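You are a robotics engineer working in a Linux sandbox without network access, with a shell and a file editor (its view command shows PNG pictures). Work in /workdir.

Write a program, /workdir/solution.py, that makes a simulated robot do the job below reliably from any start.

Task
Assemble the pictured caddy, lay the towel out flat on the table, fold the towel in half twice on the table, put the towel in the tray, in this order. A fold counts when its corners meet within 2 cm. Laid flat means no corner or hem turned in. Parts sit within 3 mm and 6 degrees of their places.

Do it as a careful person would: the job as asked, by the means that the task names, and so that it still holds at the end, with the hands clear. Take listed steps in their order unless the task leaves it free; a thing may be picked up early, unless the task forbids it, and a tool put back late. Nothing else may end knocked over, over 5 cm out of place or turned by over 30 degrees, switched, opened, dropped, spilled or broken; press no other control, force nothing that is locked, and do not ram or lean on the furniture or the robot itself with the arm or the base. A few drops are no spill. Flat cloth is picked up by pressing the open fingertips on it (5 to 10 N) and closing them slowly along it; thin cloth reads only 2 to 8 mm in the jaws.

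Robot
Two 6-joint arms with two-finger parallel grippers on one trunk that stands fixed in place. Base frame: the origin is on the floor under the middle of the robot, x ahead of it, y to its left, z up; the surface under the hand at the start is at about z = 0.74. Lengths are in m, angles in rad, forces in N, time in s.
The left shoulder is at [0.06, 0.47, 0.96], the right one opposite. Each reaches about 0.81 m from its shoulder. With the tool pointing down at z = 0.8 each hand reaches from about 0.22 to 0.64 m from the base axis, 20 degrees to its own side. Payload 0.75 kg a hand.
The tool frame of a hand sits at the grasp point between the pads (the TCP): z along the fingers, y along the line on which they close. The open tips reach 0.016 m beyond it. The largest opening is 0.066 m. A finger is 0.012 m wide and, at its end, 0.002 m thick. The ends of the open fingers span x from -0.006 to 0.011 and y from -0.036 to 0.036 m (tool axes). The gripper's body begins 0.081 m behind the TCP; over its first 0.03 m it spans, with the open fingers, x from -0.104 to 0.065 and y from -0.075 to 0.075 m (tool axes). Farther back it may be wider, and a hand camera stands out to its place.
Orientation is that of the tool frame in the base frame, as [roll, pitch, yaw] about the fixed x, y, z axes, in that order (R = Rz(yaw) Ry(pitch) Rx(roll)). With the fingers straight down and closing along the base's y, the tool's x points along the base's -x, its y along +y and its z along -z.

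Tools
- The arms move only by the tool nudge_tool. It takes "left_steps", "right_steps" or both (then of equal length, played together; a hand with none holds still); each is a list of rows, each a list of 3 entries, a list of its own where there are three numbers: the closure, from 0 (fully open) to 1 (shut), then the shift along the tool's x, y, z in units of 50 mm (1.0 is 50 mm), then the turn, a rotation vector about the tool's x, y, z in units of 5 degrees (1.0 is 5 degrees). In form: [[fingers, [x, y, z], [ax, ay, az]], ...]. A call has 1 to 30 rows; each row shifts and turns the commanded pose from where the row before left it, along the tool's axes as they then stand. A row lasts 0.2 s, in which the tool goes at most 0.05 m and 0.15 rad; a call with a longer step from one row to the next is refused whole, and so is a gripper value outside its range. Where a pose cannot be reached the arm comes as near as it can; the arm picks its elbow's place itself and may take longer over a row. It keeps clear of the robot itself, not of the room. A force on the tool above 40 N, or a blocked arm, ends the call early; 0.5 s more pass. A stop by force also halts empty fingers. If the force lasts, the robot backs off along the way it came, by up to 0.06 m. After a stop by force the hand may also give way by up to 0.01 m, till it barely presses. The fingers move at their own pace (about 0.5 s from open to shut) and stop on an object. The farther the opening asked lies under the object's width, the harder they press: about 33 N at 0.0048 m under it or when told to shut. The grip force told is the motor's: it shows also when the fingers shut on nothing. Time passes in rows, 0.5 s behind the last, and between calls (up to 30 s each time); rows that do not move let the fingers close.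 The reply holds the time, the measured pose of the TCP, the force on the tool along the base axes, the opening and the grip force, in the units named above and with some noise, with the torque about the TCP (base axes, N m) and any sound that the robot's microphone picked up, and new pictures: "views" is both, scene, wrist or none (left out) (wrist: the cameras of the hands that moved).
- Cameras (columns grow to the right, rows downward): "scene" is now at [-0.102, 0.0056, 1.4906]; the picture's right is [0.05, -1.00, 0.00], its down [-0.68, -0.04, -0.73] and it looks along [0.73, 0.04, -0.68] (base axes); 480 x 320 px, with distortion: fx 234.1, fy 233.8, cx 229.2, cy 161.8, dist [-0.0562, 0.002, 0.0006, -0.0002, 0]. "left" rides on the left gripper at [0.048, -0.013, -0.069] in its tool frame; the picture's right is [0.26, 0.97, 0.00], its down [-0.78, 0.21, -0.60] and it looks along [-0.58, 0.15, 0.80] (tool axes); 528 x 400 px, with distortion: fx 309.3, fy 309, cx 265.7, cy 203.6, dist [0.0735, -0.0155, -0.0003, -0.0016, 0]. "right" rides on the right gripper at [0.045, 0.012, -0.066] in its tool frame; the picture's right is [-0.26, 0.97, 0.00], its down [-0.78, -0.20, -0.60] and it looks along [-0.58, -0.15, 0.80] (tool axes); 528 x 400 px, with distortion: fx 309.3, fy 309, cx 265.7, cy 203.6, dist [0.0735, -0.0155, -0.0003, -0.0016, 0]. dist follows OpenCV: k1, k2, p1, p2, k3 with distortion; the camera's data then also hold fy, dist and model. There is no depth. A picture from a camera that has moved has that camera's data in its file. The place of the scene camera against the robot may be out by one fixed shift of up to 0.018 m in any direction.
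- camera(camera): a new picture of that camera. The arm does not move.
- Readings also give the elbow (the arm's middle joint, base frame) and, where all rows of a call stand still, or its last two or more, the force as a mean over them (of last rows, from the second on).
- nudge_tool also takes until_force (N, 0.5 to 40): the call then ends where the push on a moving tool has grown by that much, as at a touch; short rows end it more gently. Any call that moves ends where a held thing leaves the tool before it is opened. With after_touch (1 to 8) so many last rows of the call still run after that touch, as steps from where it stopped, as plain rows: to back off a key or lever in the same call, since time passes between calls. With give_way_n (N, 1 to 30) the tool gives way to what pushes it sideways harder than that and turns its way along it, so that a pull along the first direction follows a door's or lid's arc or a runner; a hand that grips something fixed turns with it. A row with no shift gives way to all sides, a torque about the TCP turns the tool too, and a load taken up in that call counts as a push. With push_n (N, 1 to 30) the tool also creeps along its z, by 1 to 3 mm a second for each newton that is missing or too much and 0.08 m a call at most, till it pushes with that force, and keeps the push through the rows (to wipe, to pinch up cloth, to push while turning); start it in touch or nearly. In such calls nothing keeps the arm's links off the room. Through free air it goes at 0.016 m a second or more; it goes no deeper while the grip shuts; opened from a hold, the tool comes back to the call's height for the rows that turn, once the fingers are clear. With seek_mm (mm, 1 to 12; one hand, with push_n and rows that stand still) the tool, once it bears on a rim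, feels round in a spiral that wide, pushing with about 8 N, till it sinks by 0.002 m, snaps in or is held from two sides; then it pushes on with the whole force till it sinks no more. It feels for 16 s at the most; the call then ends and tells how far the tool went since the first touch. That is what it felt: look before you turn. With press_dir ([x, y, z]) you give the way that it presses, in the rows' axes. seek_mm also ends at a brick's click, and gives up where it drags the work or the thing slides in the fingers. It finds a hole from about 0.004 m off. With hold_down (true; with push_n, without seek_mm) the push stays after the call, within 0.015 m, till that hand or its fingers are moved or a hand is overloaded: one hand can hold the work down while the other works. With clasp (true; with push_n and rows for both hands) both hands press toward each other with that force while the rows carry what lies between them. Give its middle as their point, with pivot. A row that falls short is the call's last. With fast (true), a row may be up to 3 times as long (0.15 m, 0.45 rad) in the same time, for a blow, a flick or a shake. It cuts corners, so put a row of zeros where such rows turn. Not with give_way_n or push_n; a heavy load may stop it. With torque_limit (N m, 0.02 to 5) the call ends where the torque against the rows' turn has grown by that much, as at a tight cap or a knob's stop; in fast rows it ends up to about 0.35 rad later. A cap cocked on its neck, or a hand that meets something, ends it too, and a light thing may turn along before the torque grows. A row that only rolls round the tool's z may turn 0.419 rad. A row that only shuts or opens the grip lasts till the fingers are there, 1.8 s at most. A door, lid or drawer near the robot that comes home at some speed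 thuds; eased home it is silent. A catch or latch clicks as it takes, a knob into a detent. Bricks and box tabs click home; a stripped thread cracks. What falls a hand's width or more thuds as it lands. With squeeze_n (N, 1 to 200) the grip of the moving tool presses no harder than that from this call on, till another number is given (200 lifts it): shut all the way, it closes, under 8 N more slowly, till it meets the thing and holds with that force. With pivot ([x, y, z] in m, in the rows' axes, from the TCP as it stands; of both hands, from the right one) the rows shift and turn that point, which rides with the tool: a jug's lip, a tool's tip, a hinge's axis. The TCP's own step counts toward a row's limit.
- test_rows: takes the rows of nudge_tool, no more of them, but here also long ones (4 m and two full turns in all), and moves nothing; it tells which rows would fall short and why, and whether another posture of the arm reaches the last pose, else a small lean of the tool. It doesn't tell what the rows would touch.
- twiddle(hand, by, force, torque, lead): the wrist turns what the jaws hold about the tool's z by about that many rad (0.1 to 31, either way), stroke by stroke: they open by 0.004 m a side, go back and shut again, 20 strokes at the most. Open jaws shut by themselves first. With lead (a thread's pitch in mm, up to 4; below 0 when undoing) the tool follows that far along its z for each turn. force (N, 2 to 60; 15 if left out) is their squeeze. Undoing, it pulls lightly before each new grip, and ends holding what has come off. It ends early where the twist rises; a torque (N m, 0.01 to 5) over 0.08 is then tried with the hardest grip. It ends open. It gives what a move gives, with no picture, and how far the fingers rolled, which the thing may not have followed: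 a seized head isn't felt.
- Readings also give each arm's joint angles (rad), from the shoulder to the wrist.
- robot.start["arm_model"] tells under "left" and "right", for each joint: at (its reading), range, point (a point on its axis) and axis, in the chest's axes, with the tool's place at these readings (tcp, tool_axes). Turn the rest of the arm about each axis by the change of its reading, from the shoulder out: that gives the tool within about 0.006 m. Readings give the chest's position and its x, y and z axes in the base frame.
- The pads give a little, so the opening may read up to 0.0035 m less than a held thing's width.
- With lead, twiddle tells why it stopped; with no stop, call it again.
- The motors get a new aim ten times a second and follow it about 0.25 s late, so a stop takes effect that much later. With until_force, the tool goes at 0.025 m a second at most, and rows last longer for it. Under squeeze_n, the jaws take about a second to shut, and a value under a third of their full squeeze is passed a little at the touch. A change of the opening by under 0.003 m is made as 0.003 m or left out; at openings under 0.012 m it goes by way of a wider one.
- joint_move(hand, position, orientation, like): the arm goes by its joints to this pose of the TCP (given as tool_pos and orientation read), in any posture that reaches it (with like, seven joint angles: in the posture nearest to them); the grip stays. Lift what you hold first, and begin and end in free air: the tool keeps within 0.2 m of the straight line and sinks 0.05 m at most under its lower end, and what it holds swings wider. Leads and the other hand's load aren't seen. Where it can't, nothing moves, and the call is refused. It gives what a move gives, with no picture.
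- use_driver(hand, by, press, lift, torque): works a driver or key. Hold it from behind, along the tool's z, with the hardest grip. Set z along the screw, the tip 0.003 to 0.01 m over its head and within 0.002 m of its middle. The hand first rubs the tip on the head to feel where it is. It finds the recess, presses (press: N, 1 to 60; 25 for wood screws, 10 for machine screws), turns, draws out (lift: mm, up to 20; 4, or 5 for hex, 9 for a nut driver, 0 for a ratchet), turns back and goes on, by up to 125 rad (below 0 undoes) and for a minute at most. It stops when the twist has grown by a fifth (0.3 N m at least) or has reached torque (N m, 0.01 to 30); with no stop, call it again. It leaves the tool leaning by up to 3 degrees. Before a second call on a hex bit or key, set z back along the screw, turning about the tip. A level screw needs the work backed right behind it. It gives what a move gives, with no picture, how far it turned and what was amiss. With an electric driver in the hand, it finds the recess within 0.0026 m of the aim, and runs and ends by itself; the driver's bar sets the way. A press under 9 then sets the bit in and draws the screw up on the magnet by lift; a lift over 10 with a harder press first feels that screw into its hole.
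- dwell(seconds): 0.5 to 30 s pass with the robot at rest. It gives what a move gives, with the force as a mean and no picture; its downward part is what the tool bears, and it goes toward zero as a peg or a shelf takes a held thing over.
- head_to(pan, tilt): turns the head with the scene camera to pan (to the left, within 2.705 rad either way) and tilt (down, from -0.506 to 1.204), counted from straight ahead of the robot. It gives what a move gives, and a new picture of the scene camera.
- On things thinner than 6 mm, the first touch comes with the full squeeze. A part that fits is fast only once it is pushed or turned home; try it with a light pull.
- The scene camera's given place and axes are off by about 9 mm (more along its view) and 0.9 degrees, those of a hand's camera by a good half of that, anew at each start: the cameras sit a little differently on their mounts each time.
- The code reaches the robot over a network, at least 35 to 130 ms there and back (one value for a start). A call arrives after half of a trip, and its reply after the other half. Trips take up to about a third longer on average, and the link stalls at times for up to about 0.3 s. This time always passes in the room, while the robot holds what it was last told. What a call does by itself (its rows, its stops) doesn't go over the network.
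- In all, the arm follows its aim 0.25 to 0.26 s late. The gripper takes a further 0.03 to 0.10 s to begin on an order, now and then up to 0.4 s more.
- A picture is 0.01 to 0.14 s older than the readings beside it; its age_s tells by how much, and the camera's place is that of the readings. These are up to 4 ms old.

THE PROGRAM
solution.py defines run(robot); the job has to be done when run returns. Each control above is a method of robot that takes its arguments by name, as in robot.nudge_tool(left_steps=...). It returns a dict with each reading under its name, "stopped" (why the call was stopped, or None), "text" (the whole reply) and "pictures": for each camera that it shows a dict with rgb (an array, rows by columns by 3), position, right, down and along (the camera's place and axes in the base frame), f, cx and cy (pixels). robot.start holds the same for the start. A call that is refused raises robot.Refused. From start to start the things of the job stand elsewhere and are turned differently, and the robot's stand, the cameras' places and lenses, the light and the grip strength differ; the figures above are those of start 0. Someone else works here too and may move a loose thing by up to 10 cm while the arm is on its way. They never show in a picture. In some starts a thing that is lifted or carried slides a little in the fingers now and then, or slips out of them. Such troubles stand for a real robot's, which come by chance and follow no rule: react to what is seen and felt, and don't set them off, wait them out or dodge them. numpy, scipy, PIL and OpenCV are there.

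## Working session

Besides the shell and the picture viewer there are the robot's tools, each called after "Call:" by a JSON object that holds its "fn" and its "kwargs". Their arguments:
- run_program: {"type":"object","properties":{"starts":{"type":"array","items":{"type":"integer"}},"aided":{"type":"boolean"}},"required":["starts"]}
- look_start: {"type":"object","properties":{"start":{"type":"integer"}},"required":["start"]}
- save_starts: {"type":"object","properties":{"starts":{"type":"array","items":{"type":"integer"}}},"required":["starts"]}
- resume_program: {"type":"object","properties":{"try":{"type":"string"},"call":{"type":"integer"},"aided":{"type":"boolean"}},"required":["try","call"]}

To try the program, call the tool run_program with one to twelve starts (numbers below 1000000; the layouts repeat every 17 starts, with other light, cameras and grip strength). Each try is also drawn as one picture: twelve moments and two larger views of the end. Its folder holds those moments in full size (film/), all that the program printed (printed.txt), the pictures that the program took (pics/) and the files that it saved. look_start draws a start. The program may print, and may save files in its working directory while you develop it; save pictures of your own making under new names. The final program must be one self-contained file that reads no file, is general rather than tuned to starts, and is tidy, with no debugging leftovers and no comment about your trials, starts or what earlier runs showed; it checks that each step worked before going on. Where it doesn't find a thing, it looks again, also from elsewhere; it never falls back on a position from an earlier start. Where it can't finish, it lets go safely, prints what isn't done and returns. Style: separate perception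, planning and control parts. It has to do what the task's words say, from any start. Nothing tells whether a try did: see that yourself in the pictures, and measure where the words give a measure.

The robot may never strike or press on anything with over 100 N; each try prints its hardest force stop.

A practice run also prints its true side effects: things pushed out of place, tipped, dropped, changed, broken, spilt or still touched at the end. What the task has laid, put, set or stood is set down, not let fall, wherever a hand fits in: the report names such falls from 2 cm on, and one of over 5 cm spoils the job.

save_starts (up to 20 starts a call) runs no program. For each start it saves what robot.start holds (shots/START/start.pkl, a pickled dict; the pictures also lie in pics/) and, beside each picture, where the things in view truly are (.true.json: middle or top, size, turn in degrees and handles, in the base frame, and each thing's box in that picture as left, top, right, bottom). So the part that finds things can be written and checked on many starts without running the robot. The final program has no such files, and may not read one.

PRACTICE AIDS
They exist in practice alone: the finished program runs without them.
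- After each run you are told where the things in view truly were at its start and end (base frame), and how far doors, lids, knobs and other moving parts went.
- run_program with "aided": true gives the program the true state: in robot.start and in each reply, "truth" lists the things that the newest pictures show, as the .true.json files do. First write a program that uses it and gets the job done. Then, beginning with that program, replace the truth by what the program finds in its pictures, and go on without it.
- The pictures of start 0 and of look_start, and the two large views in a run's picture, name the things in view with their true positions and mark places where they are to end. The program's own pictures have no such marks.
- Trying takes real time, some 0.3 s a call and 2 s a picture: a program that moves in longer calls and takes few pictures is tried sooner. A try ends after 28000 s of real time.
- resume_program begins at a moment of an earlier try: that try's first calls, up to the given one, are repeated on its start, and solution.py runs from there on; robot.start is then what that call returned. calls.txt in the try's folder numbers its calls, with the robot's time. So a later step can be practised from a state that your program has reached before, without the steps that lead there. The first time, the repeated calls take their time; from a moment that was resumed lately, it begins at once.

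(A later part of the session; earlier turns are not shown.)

```bash
cd /workdir; cat src/40_control.py src/42_cloth.py src/50_task.py
```

```text
# ======================================================================================
# Control: moving the soft arms exactly, gripping, taking pictures
# ======================================================================================

ROW_TIME = 0.2
FRICTION = np.array([3.3, 17.0, 9.0, 3.5, 4.3, 4.5]) * 1e-3    # how far each joint trails its command
COMPLIANCE = np.array([2.1, 2.4, 1.1, 3.5, 3.5, 3.5]) * 1e-3   # rad that a joint gives per N m


def sag(joints, force):
    """How far the joints give under the arm's weight and a force on the tool."""
    axes, pivots = joint_axes(joints)
    (_, _, tool), (elbow, wrist, tcp) = links(joints)
    loads = [(elbow / 2, -11.0 * UP, 2), ((elbow + wrist) / 2, -12.4 * UP, 3),
             (wrist + 0.08 * tool[:, 2], -11.0 * UP, 6), (tcp, force, 6)]
    torques = np.zeros(6)
    for place, load, carried_by in loads:
        torques[:carried_by] += (np.cross(place - pivots, load) * axes).sum(1)[:carried_by]
    return COMPLIANCE * torques


class Motion:
    """A planned run of one arm: for each row the joint angles, opening and force of pressing."""

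    def __init__(self, arm):
        self.arm = arm
        self.steps = [(arm.joints, arm.opening, arm.press)]

    @property
    def tool(self):
        return self.arm.model.tool(self.steps[-1][0])

    def add(self, path, opening=None, press=None):
        _, old_opening, old_press = self.steps[-1]
        opening = old_opening if opening is None else opening
        press = old_press if press is None else press
        for share, joints in zip(np.linspace(0, 1, len(path) + 1)[1:], path):
            self.steps.append((joints, old_opening + share * (opening - old_opening),
                               old_press + share * (press - old_press)))
        return self

    def rows_to(self, target, speed):
        distance, angle = separation(self.tool, target)
        return max(1, int(np.ceil(max(distance / speed, angle / 0.6) / ROW_TIME)))

    def line(self, target, speed=0.15, rows=None, **changes):
        """Goes on to a pose along a straight line."""
        start, path = self.tool, [self.steps[-1][0]]
        rows = rows or self.rows_to(target, speed)
        for share in np.linspace(0, 1, rows + 1)[1:]:
            joints = self.arm.model.solve(blend(start, target, share), path[-1])
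            if joints is None:
                raise Failure(f"the {self.arm.side} arm cannot reach {target[:3, 3].round(2)}")
            path.append(joints)
        return self.add(path[1:], **changes)

    def shift(self, shift, speed=0.15, **options):
        return self.line(shifted(self.tool, shift), speed, **options)

    def swing(self, joints, speed=0.2, **changes):
        """Goes on to a posture by turning all joints evenly."""
        start = self.steps[-1][0]
        tools = [forward(q) for q in np.linspace(start, joints, 9)]
        distance, angle = np.sum([separation(a, b) for a, b in zip(tools, tools[1:])], 0)
        rows = int(np.ceil(max(distance / speed, angle / 0.6, np.abs(joints - start).max() / 0.9, 0.01) / ROW_TIME))
        return self.add(np.linspace(start, joints, rows + 1)[1:], **changes)

    def reach(self, place, rotation, near=None, **options):
        joints = reaching(self.arm.model, place, rotation, near, **options)
        if joints is None:
            raise Failure(f"the {self.arm.side} arm cannot reach {place.round(2)}")
        return joints

    def turn_to(self, place, rotation):
        """The angle through which the tool turns on its way to a place."""
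        return separation(self.tool, self.arm.model.tool(self.reach(place, rotation)))[1]

    def carry(self, place, rows, rotation):
        """Takes the fingertips straight to a place and the tool as near to a rotation as it gets there."""
        start, end, path = self.tool, self.arm.model.tool(self.reach(place, rotation)), [self.steps[-1][0]]
        for share in np.linspace(0, 1, rows + 1)[1:]:
            between = fingertips(start) + share * (place - fingertips(start))
            path.append(self.reach(between, blend(start, end, share)[:3, :3], path[-1], relaxed=FULL_STRETCH))
        return self.add(path[1:])

    def goto(self, tool, speed=0.25, **changes):
        """Swings to the posture for a pose."""
        joints = self.arm.model.solve(tool)
        if joints is None:
            raise Failure(f"the {self.arm.side} arm cannot reach {tool[:3, 3].round(2)}")
        return self.swing(joints, speed, **changes)

    def wait(self, rows, **changes):
        return self.add([self.steps[-1][0]] * rows, **changes)

    def commands(self):
        """Poses to command, which lead the planned ones by the joints' friction and sag."""
        commands = []
        for (before, _, _), (joints, opening, press) in zip(self.steps, self.steps[1:]):
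            loaded = sag(joints, press * UP)
            effort = joints - before + sag(joints, 0 * UP) - loaded
            lead = FRICTION * np.clip(effort / 5e-4, -1, 1)
            commands.append((self.arm.model.shoulder @ forward(joints + lead - loaded), opening))
        return commands


class Arm:
    """One arm with its gripper and camera."""

    def __init__(self, rig, side):
        self.rig, self.side = rig, side
        self.model = ArmModel(side)
        self.camera = Camera(rig.reading["pictures"][side], self.model, self.joints, self.width)
        self.opening, self.press = OPENING, 0.0
        self.command = None

    def read(self, name):
        return np.array(self.rig.reading[f"{self.side}_{name}"], float)

    @property
    def joints(self):
        stated = pose(Rotation.from_euler("xyz", self.read("orientation")).as_matrix(), self.read("tool_pos"))
        angles = self.read("joint angles")[[0, 1, 3, 4, 5, 6]]
        if self.side == "left":
            angles *= [-1, 1, 1, -1, 1, -1]
        exact = backward(inverse(self.model.shoulder) @ stated, angles, 0.605)
        return angles if exact is None or np.abs(exact - angles).max() > 0.05 else exact

    @property
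    def tool(self):
        return self.model.tool(self.joints)

    @property
    def width(self):
        return float(self.read("grip_width"))

    @property
    def tips(self):
        return fingertips(self.tool)

    @property
    def holds(self):
        return self.opening == 0 and self.width > 0.001

    def plan(self):
        return Motion(self)

    def take_over(self):
        """Makes the commanded pose known by commanding the pose at which the arm stands."""
        joints = self.joints
        self.command = self.model.shoulder @ forward(joints - sag(joints, 0 * UP))
        angles = Rotation.from_matrix(self.command[:3, :3]).as_euler("xyz")
        self.rig.call("joint_move", hand=self.side, position=self.command[:3, 3].tolist(),
                      orientation=angles.tolist(), like=self.read("joint angles").tolist())

    def row(self, command, opening):
        step = inverse(self.command) @ command
        rotation = turn_vector(step[:3, :3])
        self.command = self.command @ pose(turn(rotation), step[:3, 3])
        return [float(np.clip(1 - opening / OPENING, 0, 1)), (step[:3, 3] / 0.05).tolist(),
                (rotation / np.radians(5)).tolist()]

    def settle(self, target, tolerance=0.0007):
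        """Corrects what is left of the way to a pose."""
        for _ in range(3):
            distance, angle = separation(self.tool, target)
            if distance < tolerance and angle < 15 * tolerance:
                return
            self.rig.play(self.plan().line(target, 0.05))

    def view(self, picture):
        return View(self.camera, picture, self.joints, self.width)

    def look(self):
        return self.view(self.rig.call("camera", camera=self.side)["pictures"][self.side])


class Rig:
    """The robot: both arms and the scene camera."""

    def __init__(self, robot):
        self.robot = robot
        self.reading = dict(robot.start)
        self.camera = Camera(self.reading["pictures"]["scene"])
        self.left, self.right = Arm(self, "left"), Arm(self, "right")

    def call(self, tool, **arguments):
        try:
            reply = getattr(self.robot, tool)(**arguments)
        except self.robot.Refused as refusal:
            raise Failure(f"{tool} was refused: {refusal}") from refusal
        self.reading.update(reply)
        return reply

    def look(self):
        return View(self.camera, self.call("camera", camera="scene")["pictures"]["scene"])

    def aim_head(self):
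        self.camera = Camera(self.call("head_to", pan=0.0, tilt=0.85)["pictures"]["scene"])

    def grip(self, arms, opening, rows, **options):
        """Opens or shuts the fingers evenly over some rows, while the arms keep still."""
        steps = {}
        for arm in arms:
            openings = np.linspace(max(arm.opening, arm.width), opening, rows + 1)[1:].clip(0, OPENING)
            steps[f"{arm.side}_steps"] = [[1 - float(each) / OPENING, [0, 0, 0], [0, 0, 0]] for each in openings]
            arm.opening = opening
        if self.call("nudge_tool", **steps, **options)["stopped"]:
            self.call("nudge_tool", **{side: own[-1:] for side, own in steps.items()}, **options)
            for arm in arms:
                arm.command, arm.press = None, 0.0

    def play(self, *motions, look=False, **options):
        """Runs the motions of one or both arms together; with `look`, returns their views."""
        count = max(len(motion.steps) for motion in motions)
        tracks = []
        for motion in motions:
            if motion.arm.command is None:
                motion.arm.take_over()
            commands = motion.wait(count + 1 - len(motion.steps)).commands()
            tracks.append(commands[:-1] + commands[-2:-1] * 2 + commands[-1:])
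        rows = {motion.arm: [] for motion in motions}
        for aims in zip(*tracks):
            starts = [arm.command for arm in rows]
            gaps = np.array([separation(start, aim) for start, (aim, _) in zip(starts, aims)])
            parts = max(1, int(np.ceil((gaps / [0.049, 0.147]).max() / (3 if options.get("fast") else 1))))
            for part in range(1, parts + 1):
                for arm, start, (aim, opening) in zip(rows, starts, aims):
                    rows[arm].append(arm.row(blend(start, aim, part / parts), opening))
        for motion in motions:
            _, motion.arm.opening, motion.arm.press = motion.steps[-1]
        total = len(rows[motions[0].arm])
        for first in range(0, total, 30):
            steps = {f"{arm.side}_steps": own[first:first + 30] for arm, own in rows.items()}
            if look and first + 30 >= total:
                options["views"] = "wrist"
            reply = self.call("nudge_tool", **steps, **options)
            if reply["stopped"]:
                for arm in rows:
                    arm.command, arm.press = None, 0.0
                raise Stopped(f"a move was stopped: {reply['stopped']}")
        return [arm.view(reply["pictures"][arm.side]) for arm in rows] if look else None
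# ======================================================================================
# Control: handling cloth
# ======================================================================================

PINCH_FORCE = 7.0
FRICTION_READING = 4.5  # what the joints' friction adds to the reading of a downward push


def press_down(rig, poses, opening, force=PINCH_FORCE):
    """Sets the fingers of some arms down at their poses, till each bears on the table with a force."""
    motions = []
    for arm, tool in poses.items():
        motion = arm.plan().line(shifted(tool, 0.025 * UP), opening=opening).line(shifted(tool, 0.002 * UP), 0.04)
        motions.append(motion.wait(1, press=force + 3).wait(1))
    for _ in range(4):
        rig.play(*motions)
        missing = {motion.arm: force + FRICTION_READING - motion.arm.read("mean force")[2] for motion in motions}
        motions = [arm.plan().wait(1, press=arm.press + 0.7 * lack).wait(1) for arm, lack in missing.items() if lack > 1.5]
        if not motions:
            return


def pinch(rig, poses, opening):
    """Presses the open fingers of some arms on the cloth, shuts them slowly and eases off."""
    press_down(rig, poses, opening)
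    rig.grip(list(poses), 0.0, 5)
    try:
        rig.play(*[arm.plan().wait(1, press=0).shift(0.012 * UP, 0.06) for arm in poses])
    except Stopped:
        rig.play(*[arm.plan().line(shifted(tool, 0.012 * UP)) for arm, tool in poses.items()])


def carry(rig, routes, speed=0.15, rotations=None, rows=None, **options):
    """Takes the fingertips of some arms through their routes' places, in step. `rotations` lists
    for an arm the tool's rotation at each place, and `rows` the length of each leg. Fails if cloth
    is lost on the way."""
    motions, holding = [arm.plan() for arm in routes], [arm for arm in routes if arm.holds]
    for leg, places in enumerate(zip(*routes.values())):
        wanted = [rotations[arm][leg] if rotations else pointing_down(upright_yaw(arm.tool)) for arm in routes]
        seconds = max(max(length(place - fingertips(motion.tool)) / speed, motion.turn_to(place, rotation) / 0.7)
                      for motion, place, rotation in zip(motions, places, wanted))
        for motion, place, rotation in zip(motions, places, wanted):
            motion.carry(place, rows[leg] if rows else int(seconds / ROW_TIME) + 1, rotation)
    views = rig.play(*motions, **options)
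    if not all(arm.holds for arm in holding):
        raise Failure("the towel slipped out of the fingers")
    return views


def release(rig, arms, opening=0.03):
    """Opens the fingers and draws them up."""
    rig.grip(arms, opening, 1)
    carry(rig, {arm: [arm.tips + 0.06 * UP] for arm in arms}, rotations={arm: [arm.tool[:3, :3]] for arm in arms})


def drag(rig, paths):
    """Slides cloth over what it lies on, with the shut fingers of some arms pressed on it.
    The paths list a tool pose for each row."""
    rig.play(*[arm.plan().goto(shifted(path[0], 0.05 * UP), opening=0.0) for arm, path in paths.items()])
    press_down(rig, {arm: path[0] for arm, path in paths.items()}, 0.0, 4.0)
    motions = [arm.plan() for arm in paths]
    for motion, path in zip(motions, paths.values()):
        level = motion.tool[2, 3] - path[0][2, 3]
        for tool in path[1:]:
            motion.line(shifted(tool, level * UP), rows=1)
    rig.play(*[motion.wait(1, press=0) for motion in motions])
    carry(rig, {arm: [arm.tips + 0.06 * UP] for arm in paths}, rotations={arm: [arm.tool[:3, :3]] for arm in paths})
    rig.grip(list(paths), OPENING, 1)
# ======================================================================================
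# The task: getting to know the robot and the table
# ======================================================================================

class Workplace:
    """What is known about the table, and the means to learn it."""

    def __init__(self, rig):
        self.rig = rig
        self.tray = self.near_edge = self.left_edge = None

    def rest(self, *arms, **changes):
        away = [arm for arm in arms if np.abs(arm.joints - resting_posture(arm.side)).max() > 0.1]
        if away:
            self.rig.play(*[arm.plan().swing(resting_posture(arm.side), 0.3, **changes) for arm in away])

    def bare(self, places):
        """Whether these places lie on the table and beside the tray."""
        points = np.concatenate([places[..., :2], np.full((*places.shape[:-1], 1), TABLE)], -1)
        near, left, tray = (apply(inverse(body.pose()), points) for body in (self.near_edge, self.left_edge, self.tray))
        beside = (np.abs(tray[..., :2]) > TRAY_SIZE[:2] / 2 + 0.004).any(-1)
        return (near[..., 0] < -0.004) & (left[..., 0] < -0.004) & beside

    def survey(self, arm, targets, low, high, count):
        postures = survey_postures(arm.model, arm.camera.pose(), targets, low, high, count)
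        views = [self.rig.play(arm.plan().swing(q), look=True)[0] for q in shortest_tour(arm.joints, postures)]
        self.rest(arm)
        return views

    def calibrate(self):
        """Learns the errors of both arms and all cameras from pictures of the fingers, the tray
        and the table's edges."""
        rig, fingers = self.rig, []
        rig.aim_head()
        for arm in (rig.left, rig.right):
            view = arm.look()
            fingers += [Finger(view, 1), Finger(view, -1)]
            fit([view], fingers[-2:], [40, 30, 20, 12, 6, 4, 3], calibrate=[arm.model.mount])
        self.rest(rig.left, rig.right)
        overview = rig.look()
        tray = spot_tray([overview])
        near, left = spot_table_edges([overview])
        middle, corner = tray.place, np.array([near.place[0] + 0.05, left.place[1] - 0.05, TABLE])
        views = self.survey(rig.left, [middle + [0, 0.03, 0], corner, middle + [-0.08, 0.08, 0]],
                            (0.22, middle[1] + 0.05, 0.99), (0.6, 0.45, 1.2), 9)
        views += self.survey(rig.right, [middle, middle + [-0.08, -0.25, 0], middle + [-0.05, -0.12, 0]],
                             (0.25, middle[1] - 0.45, 0.99), (0.6, middle[1] + 0.05, 1.2), 9)
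        models = rig.left.model, rig.right.model
        unknowns = [unknown for model in models for unknown in model.unknowns]
        fit(views, [tray], [48, 40, 28], calibrate=[u for model in models for u in (model.offsets, model.stand)])
        fit(views, [tray] + fingers, [18, 10, 6], calibrate=unknowns)
        near, left = spot_table_edges(views)
        fit(views, [tray, near, left] + fingers, [14, 9, 6, 4, 3, 2, 2], calibrate=unknowns)
        fit([overview], [tray.fixed(), left.fixed()], [12, 8, 5], calibrate=[rig.camera.mount])
        fit([overview], [tray.fixed(), left.fixed(), near.fixed()], [3, 2, 2], calibrate=[rig.camera.mount])
        self.tray, self.near_edge, self.left_edge = tray, near, left
        return views
```

```bash
cd /workdir; cat src/20_fit.py
```

```text
# ======================================================================================
# Perception: pictures, and fitting shapes of known size to their edges
# ======================================================================================

FINE = 4  # searches that reach no more pixels than this go by any edge, wider ones by colour
WOOD, WHITE = (0.0, 0.0), (-0.2, -0.27)  # colours, counted from that of the table top
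TEAL, OLIVE, YELLOW = (-0.95, -0.18), (-0.27, 0.2), (-0.12, 0.11)


def tones(rgb):
    """Per pixel: two log colour ratios, which hardly change with the light, and log brightness."""
    logs = np.log(rgb + 8)
    return np.dstack([logs[..., 0] - logs[..., 1], logs[..., 1] - logs[..., 2], logs.mean(2)])


def sample(image, pixels):
    pixels = np.asarray(pixels, np.float32)
    return cv2.remap(image, pixels[..., 0], pixels[..., 1], cv2.INTER_LINEAR,
                     borderMode=cv2.BORDER_REPLICATE)


def lookup(mask, pixels, outside=False):
    """The values of a mask at the pixels nearest to the given ones."""
    column, row = np.moveaxis(np.clip(np.round(pixels), -1, 9999).astype(int), -1, 0)
    inside = (column >= 0) & (row >= 0) & (column < mask.shape[1]) & (row < mask.shape[0])
    return np.where(inside, mask[row * inside, column * inside], outside)


def disc(radius):
    return cv2.getStructuringElement(cv2.MORPH_ELLIPSE, (2 * radius + 1, 2 * radius + 1))


def grown(mask, radius):
    return cv2.dilate(mask.astype(np.uint8), disc(radius)) > 0


def shrunk(mask, radius):
    return cv2.erode(mask.astype(np.uint8), disc(radius)) > 0


def fill_hull(image, pixels, value=1):
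    hull = cv2.convexHull(np.round(np.clip(pixels, -4000, 4000)).astype(np.int32))
    cv2.fillConvexPoly(image, hull, value)


class Camera:
    """A camera's lens, its colour cast and the error of its mount."""

    def __init__(self, picture, model=None, joints=None, width=None):
        self.model = model
        self.seat = stated_pose(picture)  # on the tool, or in the room for the scene camera
        self.mount = Unknown(0.02, 0.02, 0.02, 0.012, 0.012, 0.018)
        if model:
            self.seat, self.mount = inverse(model.tool(joints)) @ self.seat, model.mount
        self.focal = np.array([picture["f"], picture["fy"]])
        self.centre = np.array([picture["cx"], picture["cy"]])
        self.distortion = np.array(picture["dist"], float)
        self.wood = np.zeros(3, np.float32)
        self.wood = wood_tone(View(self, picture, joints, width))

    def pose(self):
        return self.seat @ small_pose(self.mount.value)

    def project(self, local):
        x, y = np.moveaxis(local[..., :2] / np.maximum(local[..., 2:], 1e-3), -1, 0)
        k1, k2, p1, p2, _ = self.distortion
        r2 = np.minimum(x * x + y * y, 2.5)
        gain = 1 + k1 * r2 + k2 * r2 * r2
        bent = [x * gain + 2 * p1 * x * y + p2 * (r2 + 2 * x * x),
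                y * gain + 2 * p2 * x * y + p1 * (r2 + 2 * y * y)]
        return np.stack(bent, -1) * self.focal + self.centre

    def rays(self, pixels):
        plain = (np.asarray(pixels, float).reshape(-1, 1, 2) - self.centre) / self.focal
        flat = cv2.undistortPoints(plain, np.eye(3), self.distortion).reshape(-1, 2)
        return unit(np.c_[flat, np.ones(len(flat))])


def stated_pose(picture):
    """The camera's pose as the robot reports it."""
    u, _, v = np.linalg.svd(np.column_stack([picture[k] for k in ("right", "down", "along")]))
    return pose(u @ v, picture["position"])


def finger_lines(camera_side, side):
    """The back, end and inner edge of one finger as its hand's camera sees them: three lines
    in the tool frame, with y counted from the pad."""
    if side == camera_side:
        corner, end, back = [9.8, 2.2, 13.4], [[9.8, 0.9, 13.4], [-0.3, 0.9, 13.9]], [0.193, 0.456, -1]
    else:
        corner, end, back = [8.9, 0.2, 15.3], [[8.9, -0.7, 15.3], [-1.4, -0.7, 15.1]], [0.221, 0.367, -1]
    corner, end, back, inner = np.array(corner), np.array(end), np.array(back), np.array([-0.345, 0.093, -1])
    return [np.array(line) * [1, side, 1] / 1000 for line in
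            ([corner + 30 * back, corner + 2 * back], end, [end[1] + 2 * inner, end[1] + 35 * inner])]


class View:
    """One picture. Its pose follows the calibration of the camera that took it."""

    def __init__(self, camera, picture, joints=None, width=None):
        self.camera, self.joints, self.width = camera, joints, width
        self.rgb = picture["rgb"]
        self.smooth = cv2.GaussianBlur(self.rgb.astype(np.float32), (0, 0), 0.8)
        self.tones = tones(self.smooth) - camera.wood
        if camera.wood.any():
            self.tones[(self.smooth[..., 0] > 248) & (self.smooth[..., 2] > 200), :2] = WHITE  # overexposed
        self.clear = self.unhidden()

    def tool(self):
        return np.eye(4) if self.joints is None else self.camera.model.tool(self.joints)

    def pose(self):
        return self.tool() @ self.camera.pose()

    def eye(self):
        return self.pose()[:3, 3]

    def project(self, points):
        """Pixels of points in the base frame; those behind the camera land far outside."""
        local = apply(inverse(self.pose()), points)
        return np.where(local[..., 2:] > 0.005, self.camera.project(local), -1e4)

    def rays(self, pixels):
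        return self.camera.rays(pixels) @ self.pose()[:3, :3].T

    def on_level(self, pixels, z):
        rays, eye = self.rays(pixels), self.eye()
        return eye + rays * ((z - eye[2]) / np.minimum(rays[:, 2:], -1e-6))

    def unhidden(self):
        """Mask of the pixels that show neither the black arms nor this hand's fingers."""
        value = cv2.GaussianBlur(self.rgb.max(2), (0, 0), 1.0)
        dark = (value < 0.27 * np.percentile(value, 90)) & (self.tones[..., 0] > -0.5)
        hidden = grown(shrunk(dark, 2 if self.joints is None else 5), 2 if self.joints is None else 5)
        hidden = hidden.astype(np.uint8)
        if self.joints is not None:
            for side in (1, -1):
                back, end, inner = finger_lines(np.sign(self.camera.seat[1, 3]), side)
                points = np.vstack([back, end, inner, 2 * back[0] - back[1], 2 * inner[1] - inner[0]])
                fill_hull(hidden, self.project(apply(self.tool(), points + [0, side * self.width / 2, 0])))
        hidden[[0, 1, -1]] = hidden[:, [0, -1]] = 1
        return ~grown(hidden, 2 if self.joints is None else 4)

    def likeness(self, colour, tolerance):
        """From 1 where a pixel has this colour to 0 where it is far from it."""
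        offset = (self.tones[..., :2] - np.float32(colour)) / tolerance
        return np.exp(-0.5 * (offset**2).sum(2))


def wood_tone(view):
    """The colour of the table top in this picture: the commonest warm colour on it."""
    grid = np.stack(np.meshgrid(np.arange(0.33, 0.75, 0.005), np.arange(-0.9, 0.36, 0.005), [TABLE]), -1)
    pixels = view.project(grid.reshape(-1, 3))
    colours = sample(view.tones, pixels[lookup(view.clear, pixels)][None])[0, :, :2]
    centre = np.median(colours[colours[:, 0] > np.percentile(colours[:, 0], 70)], 0)
    for _ in range(4):
        centre = colours[np.linalg.norm(colours - centre, axis=1) < 0.1].mean(0)
    return np.float32([*centre, 0])


class Shape:
    """A thing's form: convex solids that make its outline, and rims that show inside it."""

    def __init__(self, colour, solids, rims=()):
        self.colour, self.solids, self.rims = colour, solids, rims

    def foreign(self, colours):
        """How unlike this thing some colours are; a thing without a colour is black."""
        if self.colour is None:
            return np.maximum(colours[..., 2], 4.0)
        return np.linalg.norm(colours[..., :2] - self.colour, axis=-1)


class Body:
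    """A shape at a pose, in the room or (held) in the frame of the tool that looks at it."""

    RESTING = (1e-5, 1e-5, 0.3, 0.03, 0.03, 1e-6)
    FREE = (0.15, 0.15, 0.3, 0.02, 0.02, 0.01)

    def __init__(self, shape, origin, spread=RESTING, held=False):
        self.shape, self.origin, self.held = shape, origin, held
        self.error = Unknown(*spread)
        self.support = 0.0

    def pose(self, view=None):
        frame = self.origin @ small_pose(self.error.value)
        return view.tool() @ frame if self.held and view else frame

    def fixed(self):
        return Body(self.shape, self.pose(), (1e-6,) * 6)

    def may_show(self, view):
        """Mask of the pixels at which this body can be seen."""
        return view.clear

    @property
    def place(self):
        return self.pose()[:3, 3]

    @property
    def yaw(self):
        return bearing(self.pose()[:3, 0])


class Finger(Body):
    """One finger of a hand, as seen by that hand's camera."""

    def __init__(self, view, side):
        lines = [line[::-side] for line in finger_lines(np.sign(view.camera.seat[1, 3]), side)]
        super().__init__(Shape(None, [], lines), np.eye(4), (0.003,) * 3 + (0.0002,) * 3, held=True)
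        self.camera, self.side = view.camera, side

    def pose(self, view=None):
        return super().pose(view) @ pose(position=(0, self.side * view.width / 2, 0))

    def may_show(self, view):
        return np.full(view.clear.shape, view.camera is self.camera)


def spaced(line, pixels, spacing):
    """Evenly spaced points along a line in space whose vertices show at these pixels."""
    run = np.r_[0, np.cumsum(np.minimum(np.linalg.norm(np.diff(pixels, axis=0), axis=1), 900))]
    stations = np.arange(spacing / 2, run[-1] - 0.5, spacing)
    return tuple(np.stack([np.interp(stations + ahead, run, c) for c in line.T], -1) for ahead in (0, 0.5))


class Edges:
    """The edges of one body that a view should show, and where they are found in it."""

    def __init__(self, view, body, others, spacing):
        self.view, self.body = view, body
        frame = body.pose(view)
        to_camera = inverse(view.pose()) @ frame
        cover = np.zeros(view.clear.shape, np.uint8)
        for other in others:
            if other is not body and self.covers(other):
                for solid in other.shape.solids:
                    pixels = view.project(apply(other.pose(view), solid))
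                    if (pixels > -1e4).all():
                        fill_hull(cover, pixels)
        free = body.may_show(view) & ~grown(cover, 3)
        own = np.zeros_like(cover)
        lines = [(line, False) for line in body.shape.rims]
        for solid in body.shape.solids:
            local = apply(to_camera, solid)
            if (local[:, 2] > 0.005).all():
                fill_hull(own, view.camera.project(local))
                order = cv2.convexHull(np.float32(local[:, :2] / local[:, 2:]), returnPoints=False)[:, 0]
                lines.append((solid[np.r_[order, order[0]]], True))
        if not body.shape.solids:
            lines = [(line, True) for line in body.shape.rims]
        found = [(np.zeros((0, 3)), np.zeros((0, 2)), np.zeros((0, 2)), np.zeros(0, bool))]
        for line, outline in lines:
            points, ahead = spaced(line, view.project(apply(frame, line)), spacing)
            pixels = view.project(apply(frame, points))
            along = unit(view.project(apply(frame, ahead)) - pixels)
            normals = np.c_[along[:, 1], -along[:, 0]]
            at_outline = ~lookup(own > 0, pixels + 2 * normals) | (not outline) & ~lookup(own > 0, pixels - 2 * normals)
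            keep = lookup(free, pixels) & (at_outline == outline)
            found.append((points[keep], pixels[keep], normals[keep], np.full(keep.sum(), outline)))
        self.points, self.pixels, self.normals, self.outline = map(np.concatenate, zip(*found))
        self.free = free

    def covers(self, other):
        """Whether the other body is the one in front where the two overlap in the picture."""
        if not (other.shape.solids and self.body.shape.solids):
            return not self.body.held
        view, eye = self.view, self.view.eye()
        ranges = []
        for body in (other, self.body):
            points = apply(body.pose(view), np.vstack(body.shape.solids))
            ranges.append((points[:, 2].min(), points[:, 2].max(), length(points.mean(0) - eye)))
        (low, high, far), (own_low, own_high, own_far) = ranges
        if low > own_low + 0.003 or own_low > low + 0.003:
            return low > own_low or (high > own_high + 0.003 and far < own_far)
        return high > own_high + 0.01 or far < own_far

    def search(self, reach):
        """Moves each point to the best edge within `reach` pixels across it."""
        self.weights = np.zeros(len(self.points))
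        if not len(self.points):
            return self
        steps = np.arange(-reach - 1.5, reach + 1.6, 0.5)
        across = self.pixels[:, None] + steps[:, None] * self.normals[:, None]
        along = self.normals[:, None, ::-1] * [1, -1]
        if reach > FINE:
            profile = sum(sample(self.view.tones, across + k * along) for k in (-1.5, 0, 1.5)) / 3
            foreign = self.body.shape.foreign(profile)
            change = (foreign[:, 2:] - foreign[:, :-2]) * self.outline[:, None]
        else:
            profile = sum(sample(self.view.smooth, across + k * along) for k in (-1.5, 0, 1.5))
            slope = (profile[:, 2:] - profile[:, :-2]) / (profile.mean((1, 2), keepdims=True) + 40)
            grey = slope.mean(2, keepdims=True)
            change = np.linalg.norm(0.4 * grey + 1.2 * (slope - grey), axis=2)
        before, middle, after = change[:, :-2], change[:, 1:-1], change[:, 2:]
        steps, across = steps[2:-2], across[:, 2:-2]
        peaks = (middle > before) & (middle >= after) & (middle > 0.015) & lookup(self.free, across)
        merit = peaks * np.sqrt(np.clip(middle, 0, 0.15)) * np.exp(-0.8 * (steps / reach)**2)
        best = np.arange(len(merit)), merit.argmax(1)
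        bend = np.minimum(before[best] - 2 * middle[best] + after[best], -1e-6)
        offset = steps[best[1]] + np.clip(0.25 * (before[best] - after[best]) / bend, -0.25, 0.25)
        self.pixels = self.pixels + offset[:, None] * self.normals
        self.weights = peaks[best] * np.clip(middle[best] / 0.06, 0, 1)
        return self

    def relative(self):
        return inverse(self.view.pose()) @ self.body.pose(self.view)

    def residuals(self):
        seen = self.view.camera.project(apply(self.relative(), self.points))
        return ((seen - self.pixels) * self.normals).sum(1)

    def slopes(self, unknowns):
        """Derivatives of the residuals by the numbers in these unknowns."""
        camera, relative, step = self.view.camera, self.relative(), 1e-5
        local = apply(relative, self.points)
        seen = camera.project(local)
        pull = np.stack([((camera.project(local + step * axis) - seen) * self.normals).sum(1)
                         for axis in np.eye(3)], 1) / step
        back = inverse(relative)
        involved = [self.body.error, camera.mount] + (camera.model.unknowns if camera.model else [])
        twists = []
        for unknown in unknowns:
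            for i in range(len(unknown.value)):
                motion = np.eye(4)
                if unknown in involved:
                    unknown.value[i] += step
                    motion = self.relative() @ back
                    unknown.value[i] -= step
                twists.append([motion[2, 1], motion[0, 2], motion[1, 0], *motion[:3, 3]])
        return np.c_[np.cross(local, pull), pull] @ np.array(twists).T / step


def fit(views, bodies, reaches, others=(), calibrate=()):
    """Moves the bodies, and the unknowns in `calibrate`, till their edges lie on those in the
    views. Each body's `support` then tells the share of its edges that was found there."""
    unknowns = [body.error for body in bodies] + list(calibrate)
    spread = np.concatenate([unknown.spread for unknown in unknowns])
    everything = list(bodies) + list(others)
    for reach in reaches:
        spacing = 5 if reach <= 6 else 9
        matches = [Edges(view, body, everything, spacing).search(reach) for view in views for body in bodies]
        useful = [edges for edges in matches if edges.weights.any()]
        if not useful:
            break
        slopes = np.vstack([edges.slopes(unknowns) for edges in useful]) * spread
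        weights = np.concatenate([edges.weights for edges in useful])
        residuals = np.concatenate([edges.residuals() for edges in useful])
        values = np.concatenate([unknown.value for unknown in unknowns]) / spread
        noise, change = max(reach / 4, 0.6), np.zeros(len(values))
        for scale in (2 * noise, 1.5 * noise, noise, noise):
            trust = weights / (1 + ((residuals + slopes @ change) / scale)**2) / (2 * noise)**2
            change = -np.linalg.solve(slopes.T @ (slopes * trust[:, None]) + np.eye(len(values)),
                                      slopes.T @ (trust * residuals) + values)
        for unknown, part in zip(unknowns, np.split(change * spread, np.cumsum([len(u.value) for u in unknowns]))):
            unknown.value += part
    for body in bodies:
        own = [edges for edges in matches if edges.body is body and len(edges.points)]
        hits = [(np.abs(edges.residuals()) < 1.3) & (edges.weights > 0) for edges in own]
        hits = np.concatenate(hits + [np.zeros(5, bool)])
        body.support = float(hits.mean())
    return matches
```

```bash
cd /workdir; cat src/22_things.py src/24_cloth.py
```

```text
# ======================================================================================
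# Perception: the rigid things
# ======================================================================================

def outline(half_x, half_y, z, radius=0.0, x=0.0):
    """A level, closed line: a rectangle with rounded corners, or a circle."""
    points = []
    for quarter, (sx, sy) in enumerate(((1, 1), (-1, 1), (-1, -1), (1, -1))):
        for angle in (quarter + np.linspace(0, 1, 9 if radius else 1)) * np.pi / 2:
            points.append([x + sx * (half_x - radius), sy * (half_y - radius), z] + radius * heading(angle))
    return np.array(points + points[:1])


def circle(radius, z, x=0.0):
    return outline(radius, radius, z, radius, x)


def prism(half_x, half_y, low, high, radius=0.0, x=0.0):
    return np.vstack([outline(half_x, half_y, z, radius, x) for z in (low, high)])


def rounded_box(half_x, half_y, height, bevel, radius=None):
    """A box whose level edges are rounded by `bevel`, and its upright ones by `radius`."""
    rings = []
    for angle in np.linspace(0, np.pi / 2, 4):
        inset, rise = bevel * (1 - np.cos(angle)), bevel * (1 - np.sin(angle))
        rings.append(prism(half_x - inset, half_y - inset, rise, height - rise, (radius or bevel) - inset + 1e-5))
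    return np.vstack(rings)


TRAY_SIZE, TRAY_FLOOR = np.array([0.31, 0.24, 0.029]), 0.004
TRAY = Shape(WHITE, [rounded_box(0.155, 0.12, TRAY_SIZE[2], 0.002, 0.02)])
BOARD_HEIGHT = 0.008
BOARD = Shape(YELLOW, [rounded_box(0.095, 0.09, 0.009, 0.0034, 0.008)])
CADDY_FLOOR, CADDY_TOP, WELL_X, RING_X = 0.0145, 0.0215, -0.0347, 0.0477
CADDY = Shape(WHITE,
              [rounded_box(0.0817, 0.038, CADDY_FLOOR, 0.0034), prism(0.0464, 0.035, CADDY_FLOOR, CADDY_TOP, x=WELL_X),
               prism(0.031, 0.031, CADDY_FLOOR, CADDY_TOP, 0.031, RING_X)],
              [outline(0.0414, 0.03, CADDY_TOP, x=WELL_X), outline(0.0464, 0.035, CADDY_TOP, x=WELL_X),
               circle(0.0275, CADDY_TOP, RING_X), circle(0.031, CADDY_TOP, RING_X)])
CUP = Shape(TEAL, [prism(0.026, 0.026, 0, 0.05, 0.026)], [circle(0.026, 0.05), circle(0.023, 0.05)])
SOAP = Shape(OLIVE, [rounded_box(0.0337, 0.022, 0.024, 0.004)])
GRID = Shape(WHITE, [prism(0.039, 0.028, 0.0188, 0.0198)],
             [np.array([[x, -0.024, 0.0198], [x, 0.024, 0.0198]]) for x in np.arange(-0.033, 0.034, 0.006)])
TABLE_EDGE = Shape(WOOD, [], [np.linspace([0.0, 0.0, 0.0], [0.0, -1.0, 0.0], 40)])


class Chart:
    """A map of a part of the table, seen from straight above."""

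    def __init__(self, low, high, cell):
        self.low, self.cell = np.array(low[:2], float), cell
        xs, ys = (np.arange(a, b, cell) for a, b in zip(low[:2], high[:2]))
        self.xy = np.stack(np.meshgrid(xs, ys, indexing="ij"), -1)
        self.shape = self.xy.shape[:2]

    def cells(self, points):
        """Column and row of points."""
        return ((np.asarray(points)[..., :2] - self.low) / self.cell)[..., ::-1]

    def places(self, cells):
        return np.asarray(cells, float)[..., ::-1] * self.cell + self.low

    def pixels(self, view, z):
        return view.project(np.dstack([self.xy, np.full(self.shape, z)]))

    def merge(self, views, images, z, least=False):
        """The mean (or the least) of what the views' images show at height z, and how many
        views show it."""
        pixels = [self.pixels(view, z) for view in views]
        seen = np.array([lookup(view.clear, own) for view, own in zip(views, pixels)])
        values = np.array([sample(image.astype(np.float32), own) for image, own in zip(images, pixels)])
        count = np.float32(seen.sum(0))
        if least:
            return values.min(0, where=seen, initial=1e6) * (count > 0), count
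        return (values * seen).sum(0) / np.maximum(count, 1), count

    def match(self, evidence, line, yaws, margin):
        """Where a footprint fits best, with evidence inside it and none in a margin round it.
        Returns the score (1 at best), the place and the yaw."""
        half = int((np.linalg.norm(line[:, :2], axis=1).max() + margin) / self.cell) + 2
        best = (-np.inf, None, None)
        for yaw in yaws:
            inside = np.zeros((2 * half + 1,) * 2, np.uint8)
            fill_hull(inside, (line @ rot_z(yaw).T)[:, 1::-1] / self.cell + half)
            rim = grown(inside, round(margin / self.cell)) & (inside == 0)
            template = np.float32(inside / inside.sum() - rim / rim.sum()) / 2
            scores = cv2.filter2D(np.float32(evidence), -1, template, borderType=cv2.BORDER_CONSTANT)
            _, score, _, cell = cv2.minMaxLoc(scores)
            if score > best[0]:
                best = (score, self.places(cell), yaw)
        return best


def whiteness(view):
    """0 on the wood, 1 on white and grey things."""
    return np.clip(view.tones[..., :2] @ np.float32(WHITE) / np.dot(WHITE, WHITE), 0, 1)


def spot(views, chart, images, line, z, yaws, margin):
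    """A first guess at a thing's place, from images that are 1 on it and 0 elsewhere."""
    share, count = chart.merge(views, images, z)
    return chart.match((2 * share - 1) * (count > 0), line, yaws, margin)


def spot_tray(views):
    chart = Chart((0.2, -0.7), (0.85, 0.35), 0.005)
    images = [view.likeness(WHITE, 0.11) > 0.5 for view in views]
    score, xy, yaw = spot(views, chart, images, outline(0.155, 0.12, 0), TABLE + 0.02,
                          np.radians(np.arange(-90, 90, 4)), 0.02)
    return Body(TRAY, pose(rot_z(yaw), point(xy, TABLE))) if score > 0.4 else None


def spot_table_edges(views):
    """The near and the left edge of the table, as bodies whose x axis points off the table."""
    chart = Chart((0.1, -0.8), (0.75, 0.85), 0.004)
    share, count = chart.merge(views, [view.likeness(WOOD, 0.11) > 0.5 for view in views], TABLE)
    wood, seen = share > 0.5, count > 0
    near = np.argmin(np.cumsum(wood.sum(1) / np.maximum(seen.sum(1), 20) - 0.2))
    left = np.argmax(np.cumsum(wood[near:].sum(0) / np.maximum(seen[near:].sum(0), 20) - 0.2))
    x, y = chart.xy[near, left]
    spread = (1e-5, 1e-5, 0.03, 0.03, 1e-5, 1e-6)
    return (Body(TABLE_EDGE, pose(rot_z(np.pi), (x, y - 1.04, TABLE)), spread),
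            Body(TABLE_EDGE, pose(rot_z(np.pi / 2), (x + 0.04, y, TABLE)), spread))
# ======================================================================================
# Perception: the towel
# ======================================================================================

CLOTH = TABLE + 0.002  # height of flat cloth
TOWEL_LENGTH, TOWEL_WIDTH = 0.468, 0.33


def clothness(view):
    """0 on the wood, 1 on the towel, whose red and white checks are both bluer than the wood."""
    return np.clip(view.tones[..., 1] / WHITE[1], 0, 1)


def redness(view):
    """Above 0 on the towel's red checks."""
    return np.minimum(view.tones[..., 0] + 0.02, -0.13 - view.tones[..., 1])


def fit_line(points):
    """A point on the best line through the points, its direction and their scatter round it."""
    middle = points.mean(0)
    _, spread, axes = np.linalg.svd(points - middle, full_matrices=False)
    return middle, axes[0] * np.sign(axes[0] @ (points[-1] - points[0])), spread[1] / np.sqrt(len(points))


def crossing(first, second):
    """Where two lines, each a point and a direction, meet."""
    steps = np.linalg.lstsq(np.column_stack([first[1], -second[1]]), second[0] - first[0], rcond=None)[0]
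    return first[0] + steps[0] * first[1]


class Tip:
    """A point of the towel's outline, with the heading from it into the cloth."""

    def __init__(self, contour, index, reach):
        sides = [contour[(index + way * np.arange(reach // 6, reach)) % len(contour)] for way in (1, -1)]
        lines = [fit_line(side) for side in sides]
        self.place = contour[index]
        self.bluntness = length(crossing(*lines) - self.place)
        if self.bluntness < 0.006:
            self.place = crossing(*lines)
        self.inward = bearing(lines[0][1] + lines[1][1])
        self.angle = float(np.arccos(np.clip(lines[0][1] @ lines[1][1], -1, 1)))
        self.roughness = max(line[2] for line in lines)

    def inside(self, depth):
        return self.place + depth * heading(self.inward)[:2]


class Outline:
    """The towel's outline on a chart of the table, as far as the views show it."""

    STEP = 0.001  # distance between the points of the contour

    def __init__(self, views, chart, bare, z=CLOTH):
        """`bare` tells for places whether there is nothing but the table top under the towel."""
        share, count = chart.merge(views, [clothness(view) for view in views], z, least=True)
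        self.red = chart.merge(views, [redness(view) for view in views], z)[0]
        self.chart, self.known = chart, (count > 0) & bare(chart.xy)
        red = grown(shrunk(self.red > 0, 1), round(0.04 / chart.cell))
        cloth = np.where(self.known, red, shrunk(red, round(0.036 / chart.cell))) & (share > 0.5)
        found, labels = cv2.connectedComponents(np.uint8(cloth))
        red_areas = np.bincount(labels[self.red > 0], minlength=found + 1)[1:] * chart.cell**2
        if red_areas.max() < 0.0001:
            raise Failure("the towel is not in view")
        self.mask = labels == 1 + red_areas.argmax()
        border = max(cv2.findContours(np.uint8(self.mask), cv2.RETR_EXTERNAL, cv2.CHAIN_APPROX_NONE)[0], key=len)
        border = gaussian_filter1d(np.float32(chart.places(border[:, 0])), 1.0, axis=0, mode="wrap")
        self.area = cv2.contourArea(border)
        closed = np.vstack([border, border[:1]])
        run = np.r_[0, np.cumsum(np.linalg.norm(np.diff(closed, axis=0), axis=1))]
        self.contour = np.stack([np.interp(np.arange(0, run[-1], self.STEP), run, c) for c in closed.T], -1)
        self.sure = lookup(shrunk(np.pad(self.known, 1), 2)[1:-1, 1:-1], chart.cells(self.contour))

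    def tip_at(self, index, reach=0.035):
        return Tip(self.contour, index, round(reach / self.STEP))

    def tips(self, reach=0.035, widest=2.2):
        """The points at which the outline turns outward through less than the angle `widest`."""
        count, steps = len(self.contour), round(reach / self.STEP)
        ahead, behind = (unit(np.roll(self.contour, way * steps * 2 // 3, 0) - self.contour) for way in (-1, 1))
        angles = np.arccos(np.clip((ahead * behind).sum(1), -1, 1))
        convex = lookup(self.mask, self.chart.cells(self.contour + unit(ahead + behind) * reach / 4))
        angles[~convex] = np.pi
        sharpest = angles == minimum_filter1d(angles, steps, mode="wrap")
        sure = minimum_filter1d(self.sure, steps, mode="wrap")
        return [self.tip_at(i, reach) for i in range(count) if sharpest[i] and sure[i] and angles[i] < widest]

    def tip_toward(self, outward, near=None, within=0.06):
        """The point of the outline that lies farthest along a heading, of those near a place."""
        usable = np.ones(len(self.contour), bool)
        if near is not None:
            usable = self.sure & (np.linalg.norm(self.contour - near[:2], axis=1) < within)
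        if not usable.any():
            raise Failure("the towel is not where it was seen")
        return self.tip_at(np.where(usable, self.contour @ heading(outward)[:2], -np.inf).argmax(), 0.04)

    def border(self, inner, inward):
        """Where the line through a place with the heading `inward` comes onto the cloth."""
        places = inner[:2] + np.arange(0.02, -0.07, -self.STEP / 2)[:, None] * heading(inward)[:2]
        covered = np.flatnonzero(lookup(self.mask, self.chart.cells(places)))
        return places[covered[-1]] if len(covered) else inner[:2]

    def edge(self, middle, outward, half_length, within=0.035):
        """The straight edge that faces `outward` and passes near `middle`, fitted over
        `half_length` to either side."""
        ahead, across = heading(outward)[:2], heading(outward + np.pi / 2)[:2]
        offsets = self.contour - middle[:2]
        close, points = np.abs(offsets @ ahead) < within, []
        for station in np.arange(-half_length, half_length, 0.003):
            column = np.flatnonzero(close & (np.abs(offsets @ across - station) < 0.0015))
            if len(column) and self.sure[index := column[(offsets[column] @ ahead).argmax()]]:
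                points.append(self.contour[index])
        if len(points) < 8:
            raise Failure("an edge of the towel is hidden")
        return fit_edge(np.array(points))

    def corner(self, near, outward, sideways):
        """Where the two edges that face these headings would meet if the corner lay quite flat."""
        first, second = heading(outward)[:2], heading(sideways)[:2]
        tip = self.tip_toward(bearing(first + second), near).place
        edges = self.edge(tip - 0.05 * second, outward, 0.03), self.edge(tip - 0.045 * first, sideways, 0.025)
        corner = crossing(*edges)
        return corner if length(corner - tip) < 0.025 else tip

    def stripes(self, region, angle):
        """How clearly the checks in a region run along and across a heading."""
        inner = np.float32(shrunk(self.mask, 3))
        red = self.red - cv2.GaussianBlur(self.red * inner, (0, 0), 10) / (cv2.GaussianBlur(inner, (0, 0), 10) + 1e-3)
        region, energy = np.float32(region) * inner, 0.0
        for way in (angle, angle + np.pi / 2):
            kernel, step = np.zeros((35, 35), np.float32), np.round(17 * heading(way)[1::-1]).astype(int)
            cv2.line(kernel, 17 - step, 17 + step, 1)
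            along, share = (cv2.filter2D(image, -1, kernel / kernel.sum()) for image in (red * region, region))
            energy += (along[share > 0.9]**2).sum() / ((share > 0.9).sum() + 1)
        return energy


def fit_edge(points):
    """The line through most of the points."""
    line = fit_line(points)
    for _ in range(3):
        distances = np.abs((points - line[0]) @ [line[1][1], -line[1][0]])
        line = fit_line(points[distances <= max(np.percentile(distances, 70), 0.002)])
    return line


class Sheet:
    """The towel seen as a quadrangle. Its corners are in the order near left, near right, far
    right, far left; `flaw` is the farthest that the outline lies from the quadrangle's sides."""

    def __init__(self, outline):
        contour = outline.contour
        box = cv2.boxPoints(cv2.minAreaRect(np.float32(contour))).astype(float)
        box = np.array(sorted(box, key=lambda corner: (bearing(corner - box.mean(0)) - np.pi / 2) % (2 * np.pi)))
        sides = unit(np.roll(box, -1, 0) - box)
        self.tips = [outline.tip_toward(bearing(outward)) for outward in np.roll(sides, 1, 0) - sides]
        self.corners = np.array([tip.place for tip in self.tips])
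        self.sides = np.linalg.norm(np.roll(self.corners, -1, 0) - self.corners, axis=1)
        self.yaw = bearing(self.corners[[0, 3]].mean(0) - self.corners[[1, 2]].mean(0)) - np.pi / 2
        polygon = np.float32(self.corners * 1000)
        self.flaw = max(abs(cv2.pointPolygonTest(polygon, tuple(p * 1000), True)) for p in contour[::4]) / 1000
        self.outline = outline


def uppermost_peak(outline, left, right):
    """Whether of two peaks of a towel that lies doubled along its diagonal the left one belongs
    to the upper layer: where the layers overlap, the checks then run along its hem."""
    way = np.sign(np.cos(left.inward))
    hems = left.inward - way * left.angle / 2, right.inward + way * right.angle / 2
    notch = crossing((left.place, heading(hems[0])[:2]), (right.place, heading(hems[1])[:2]))
    offsets = outline.chart.xy - notch
    overlap = ((offsets @ heading(hems[0] + way * np.pi / 2)[:2] > 0) & (offsets @ heading(hems[1] - way * np.pi / 2)[:2] > 0)
               & (np.linalg.norm(offsets, axis=2) < 0.16))
    return outline.stripes(overlap, hems[0]) > outline.stripes(overlap, hems[1])
```

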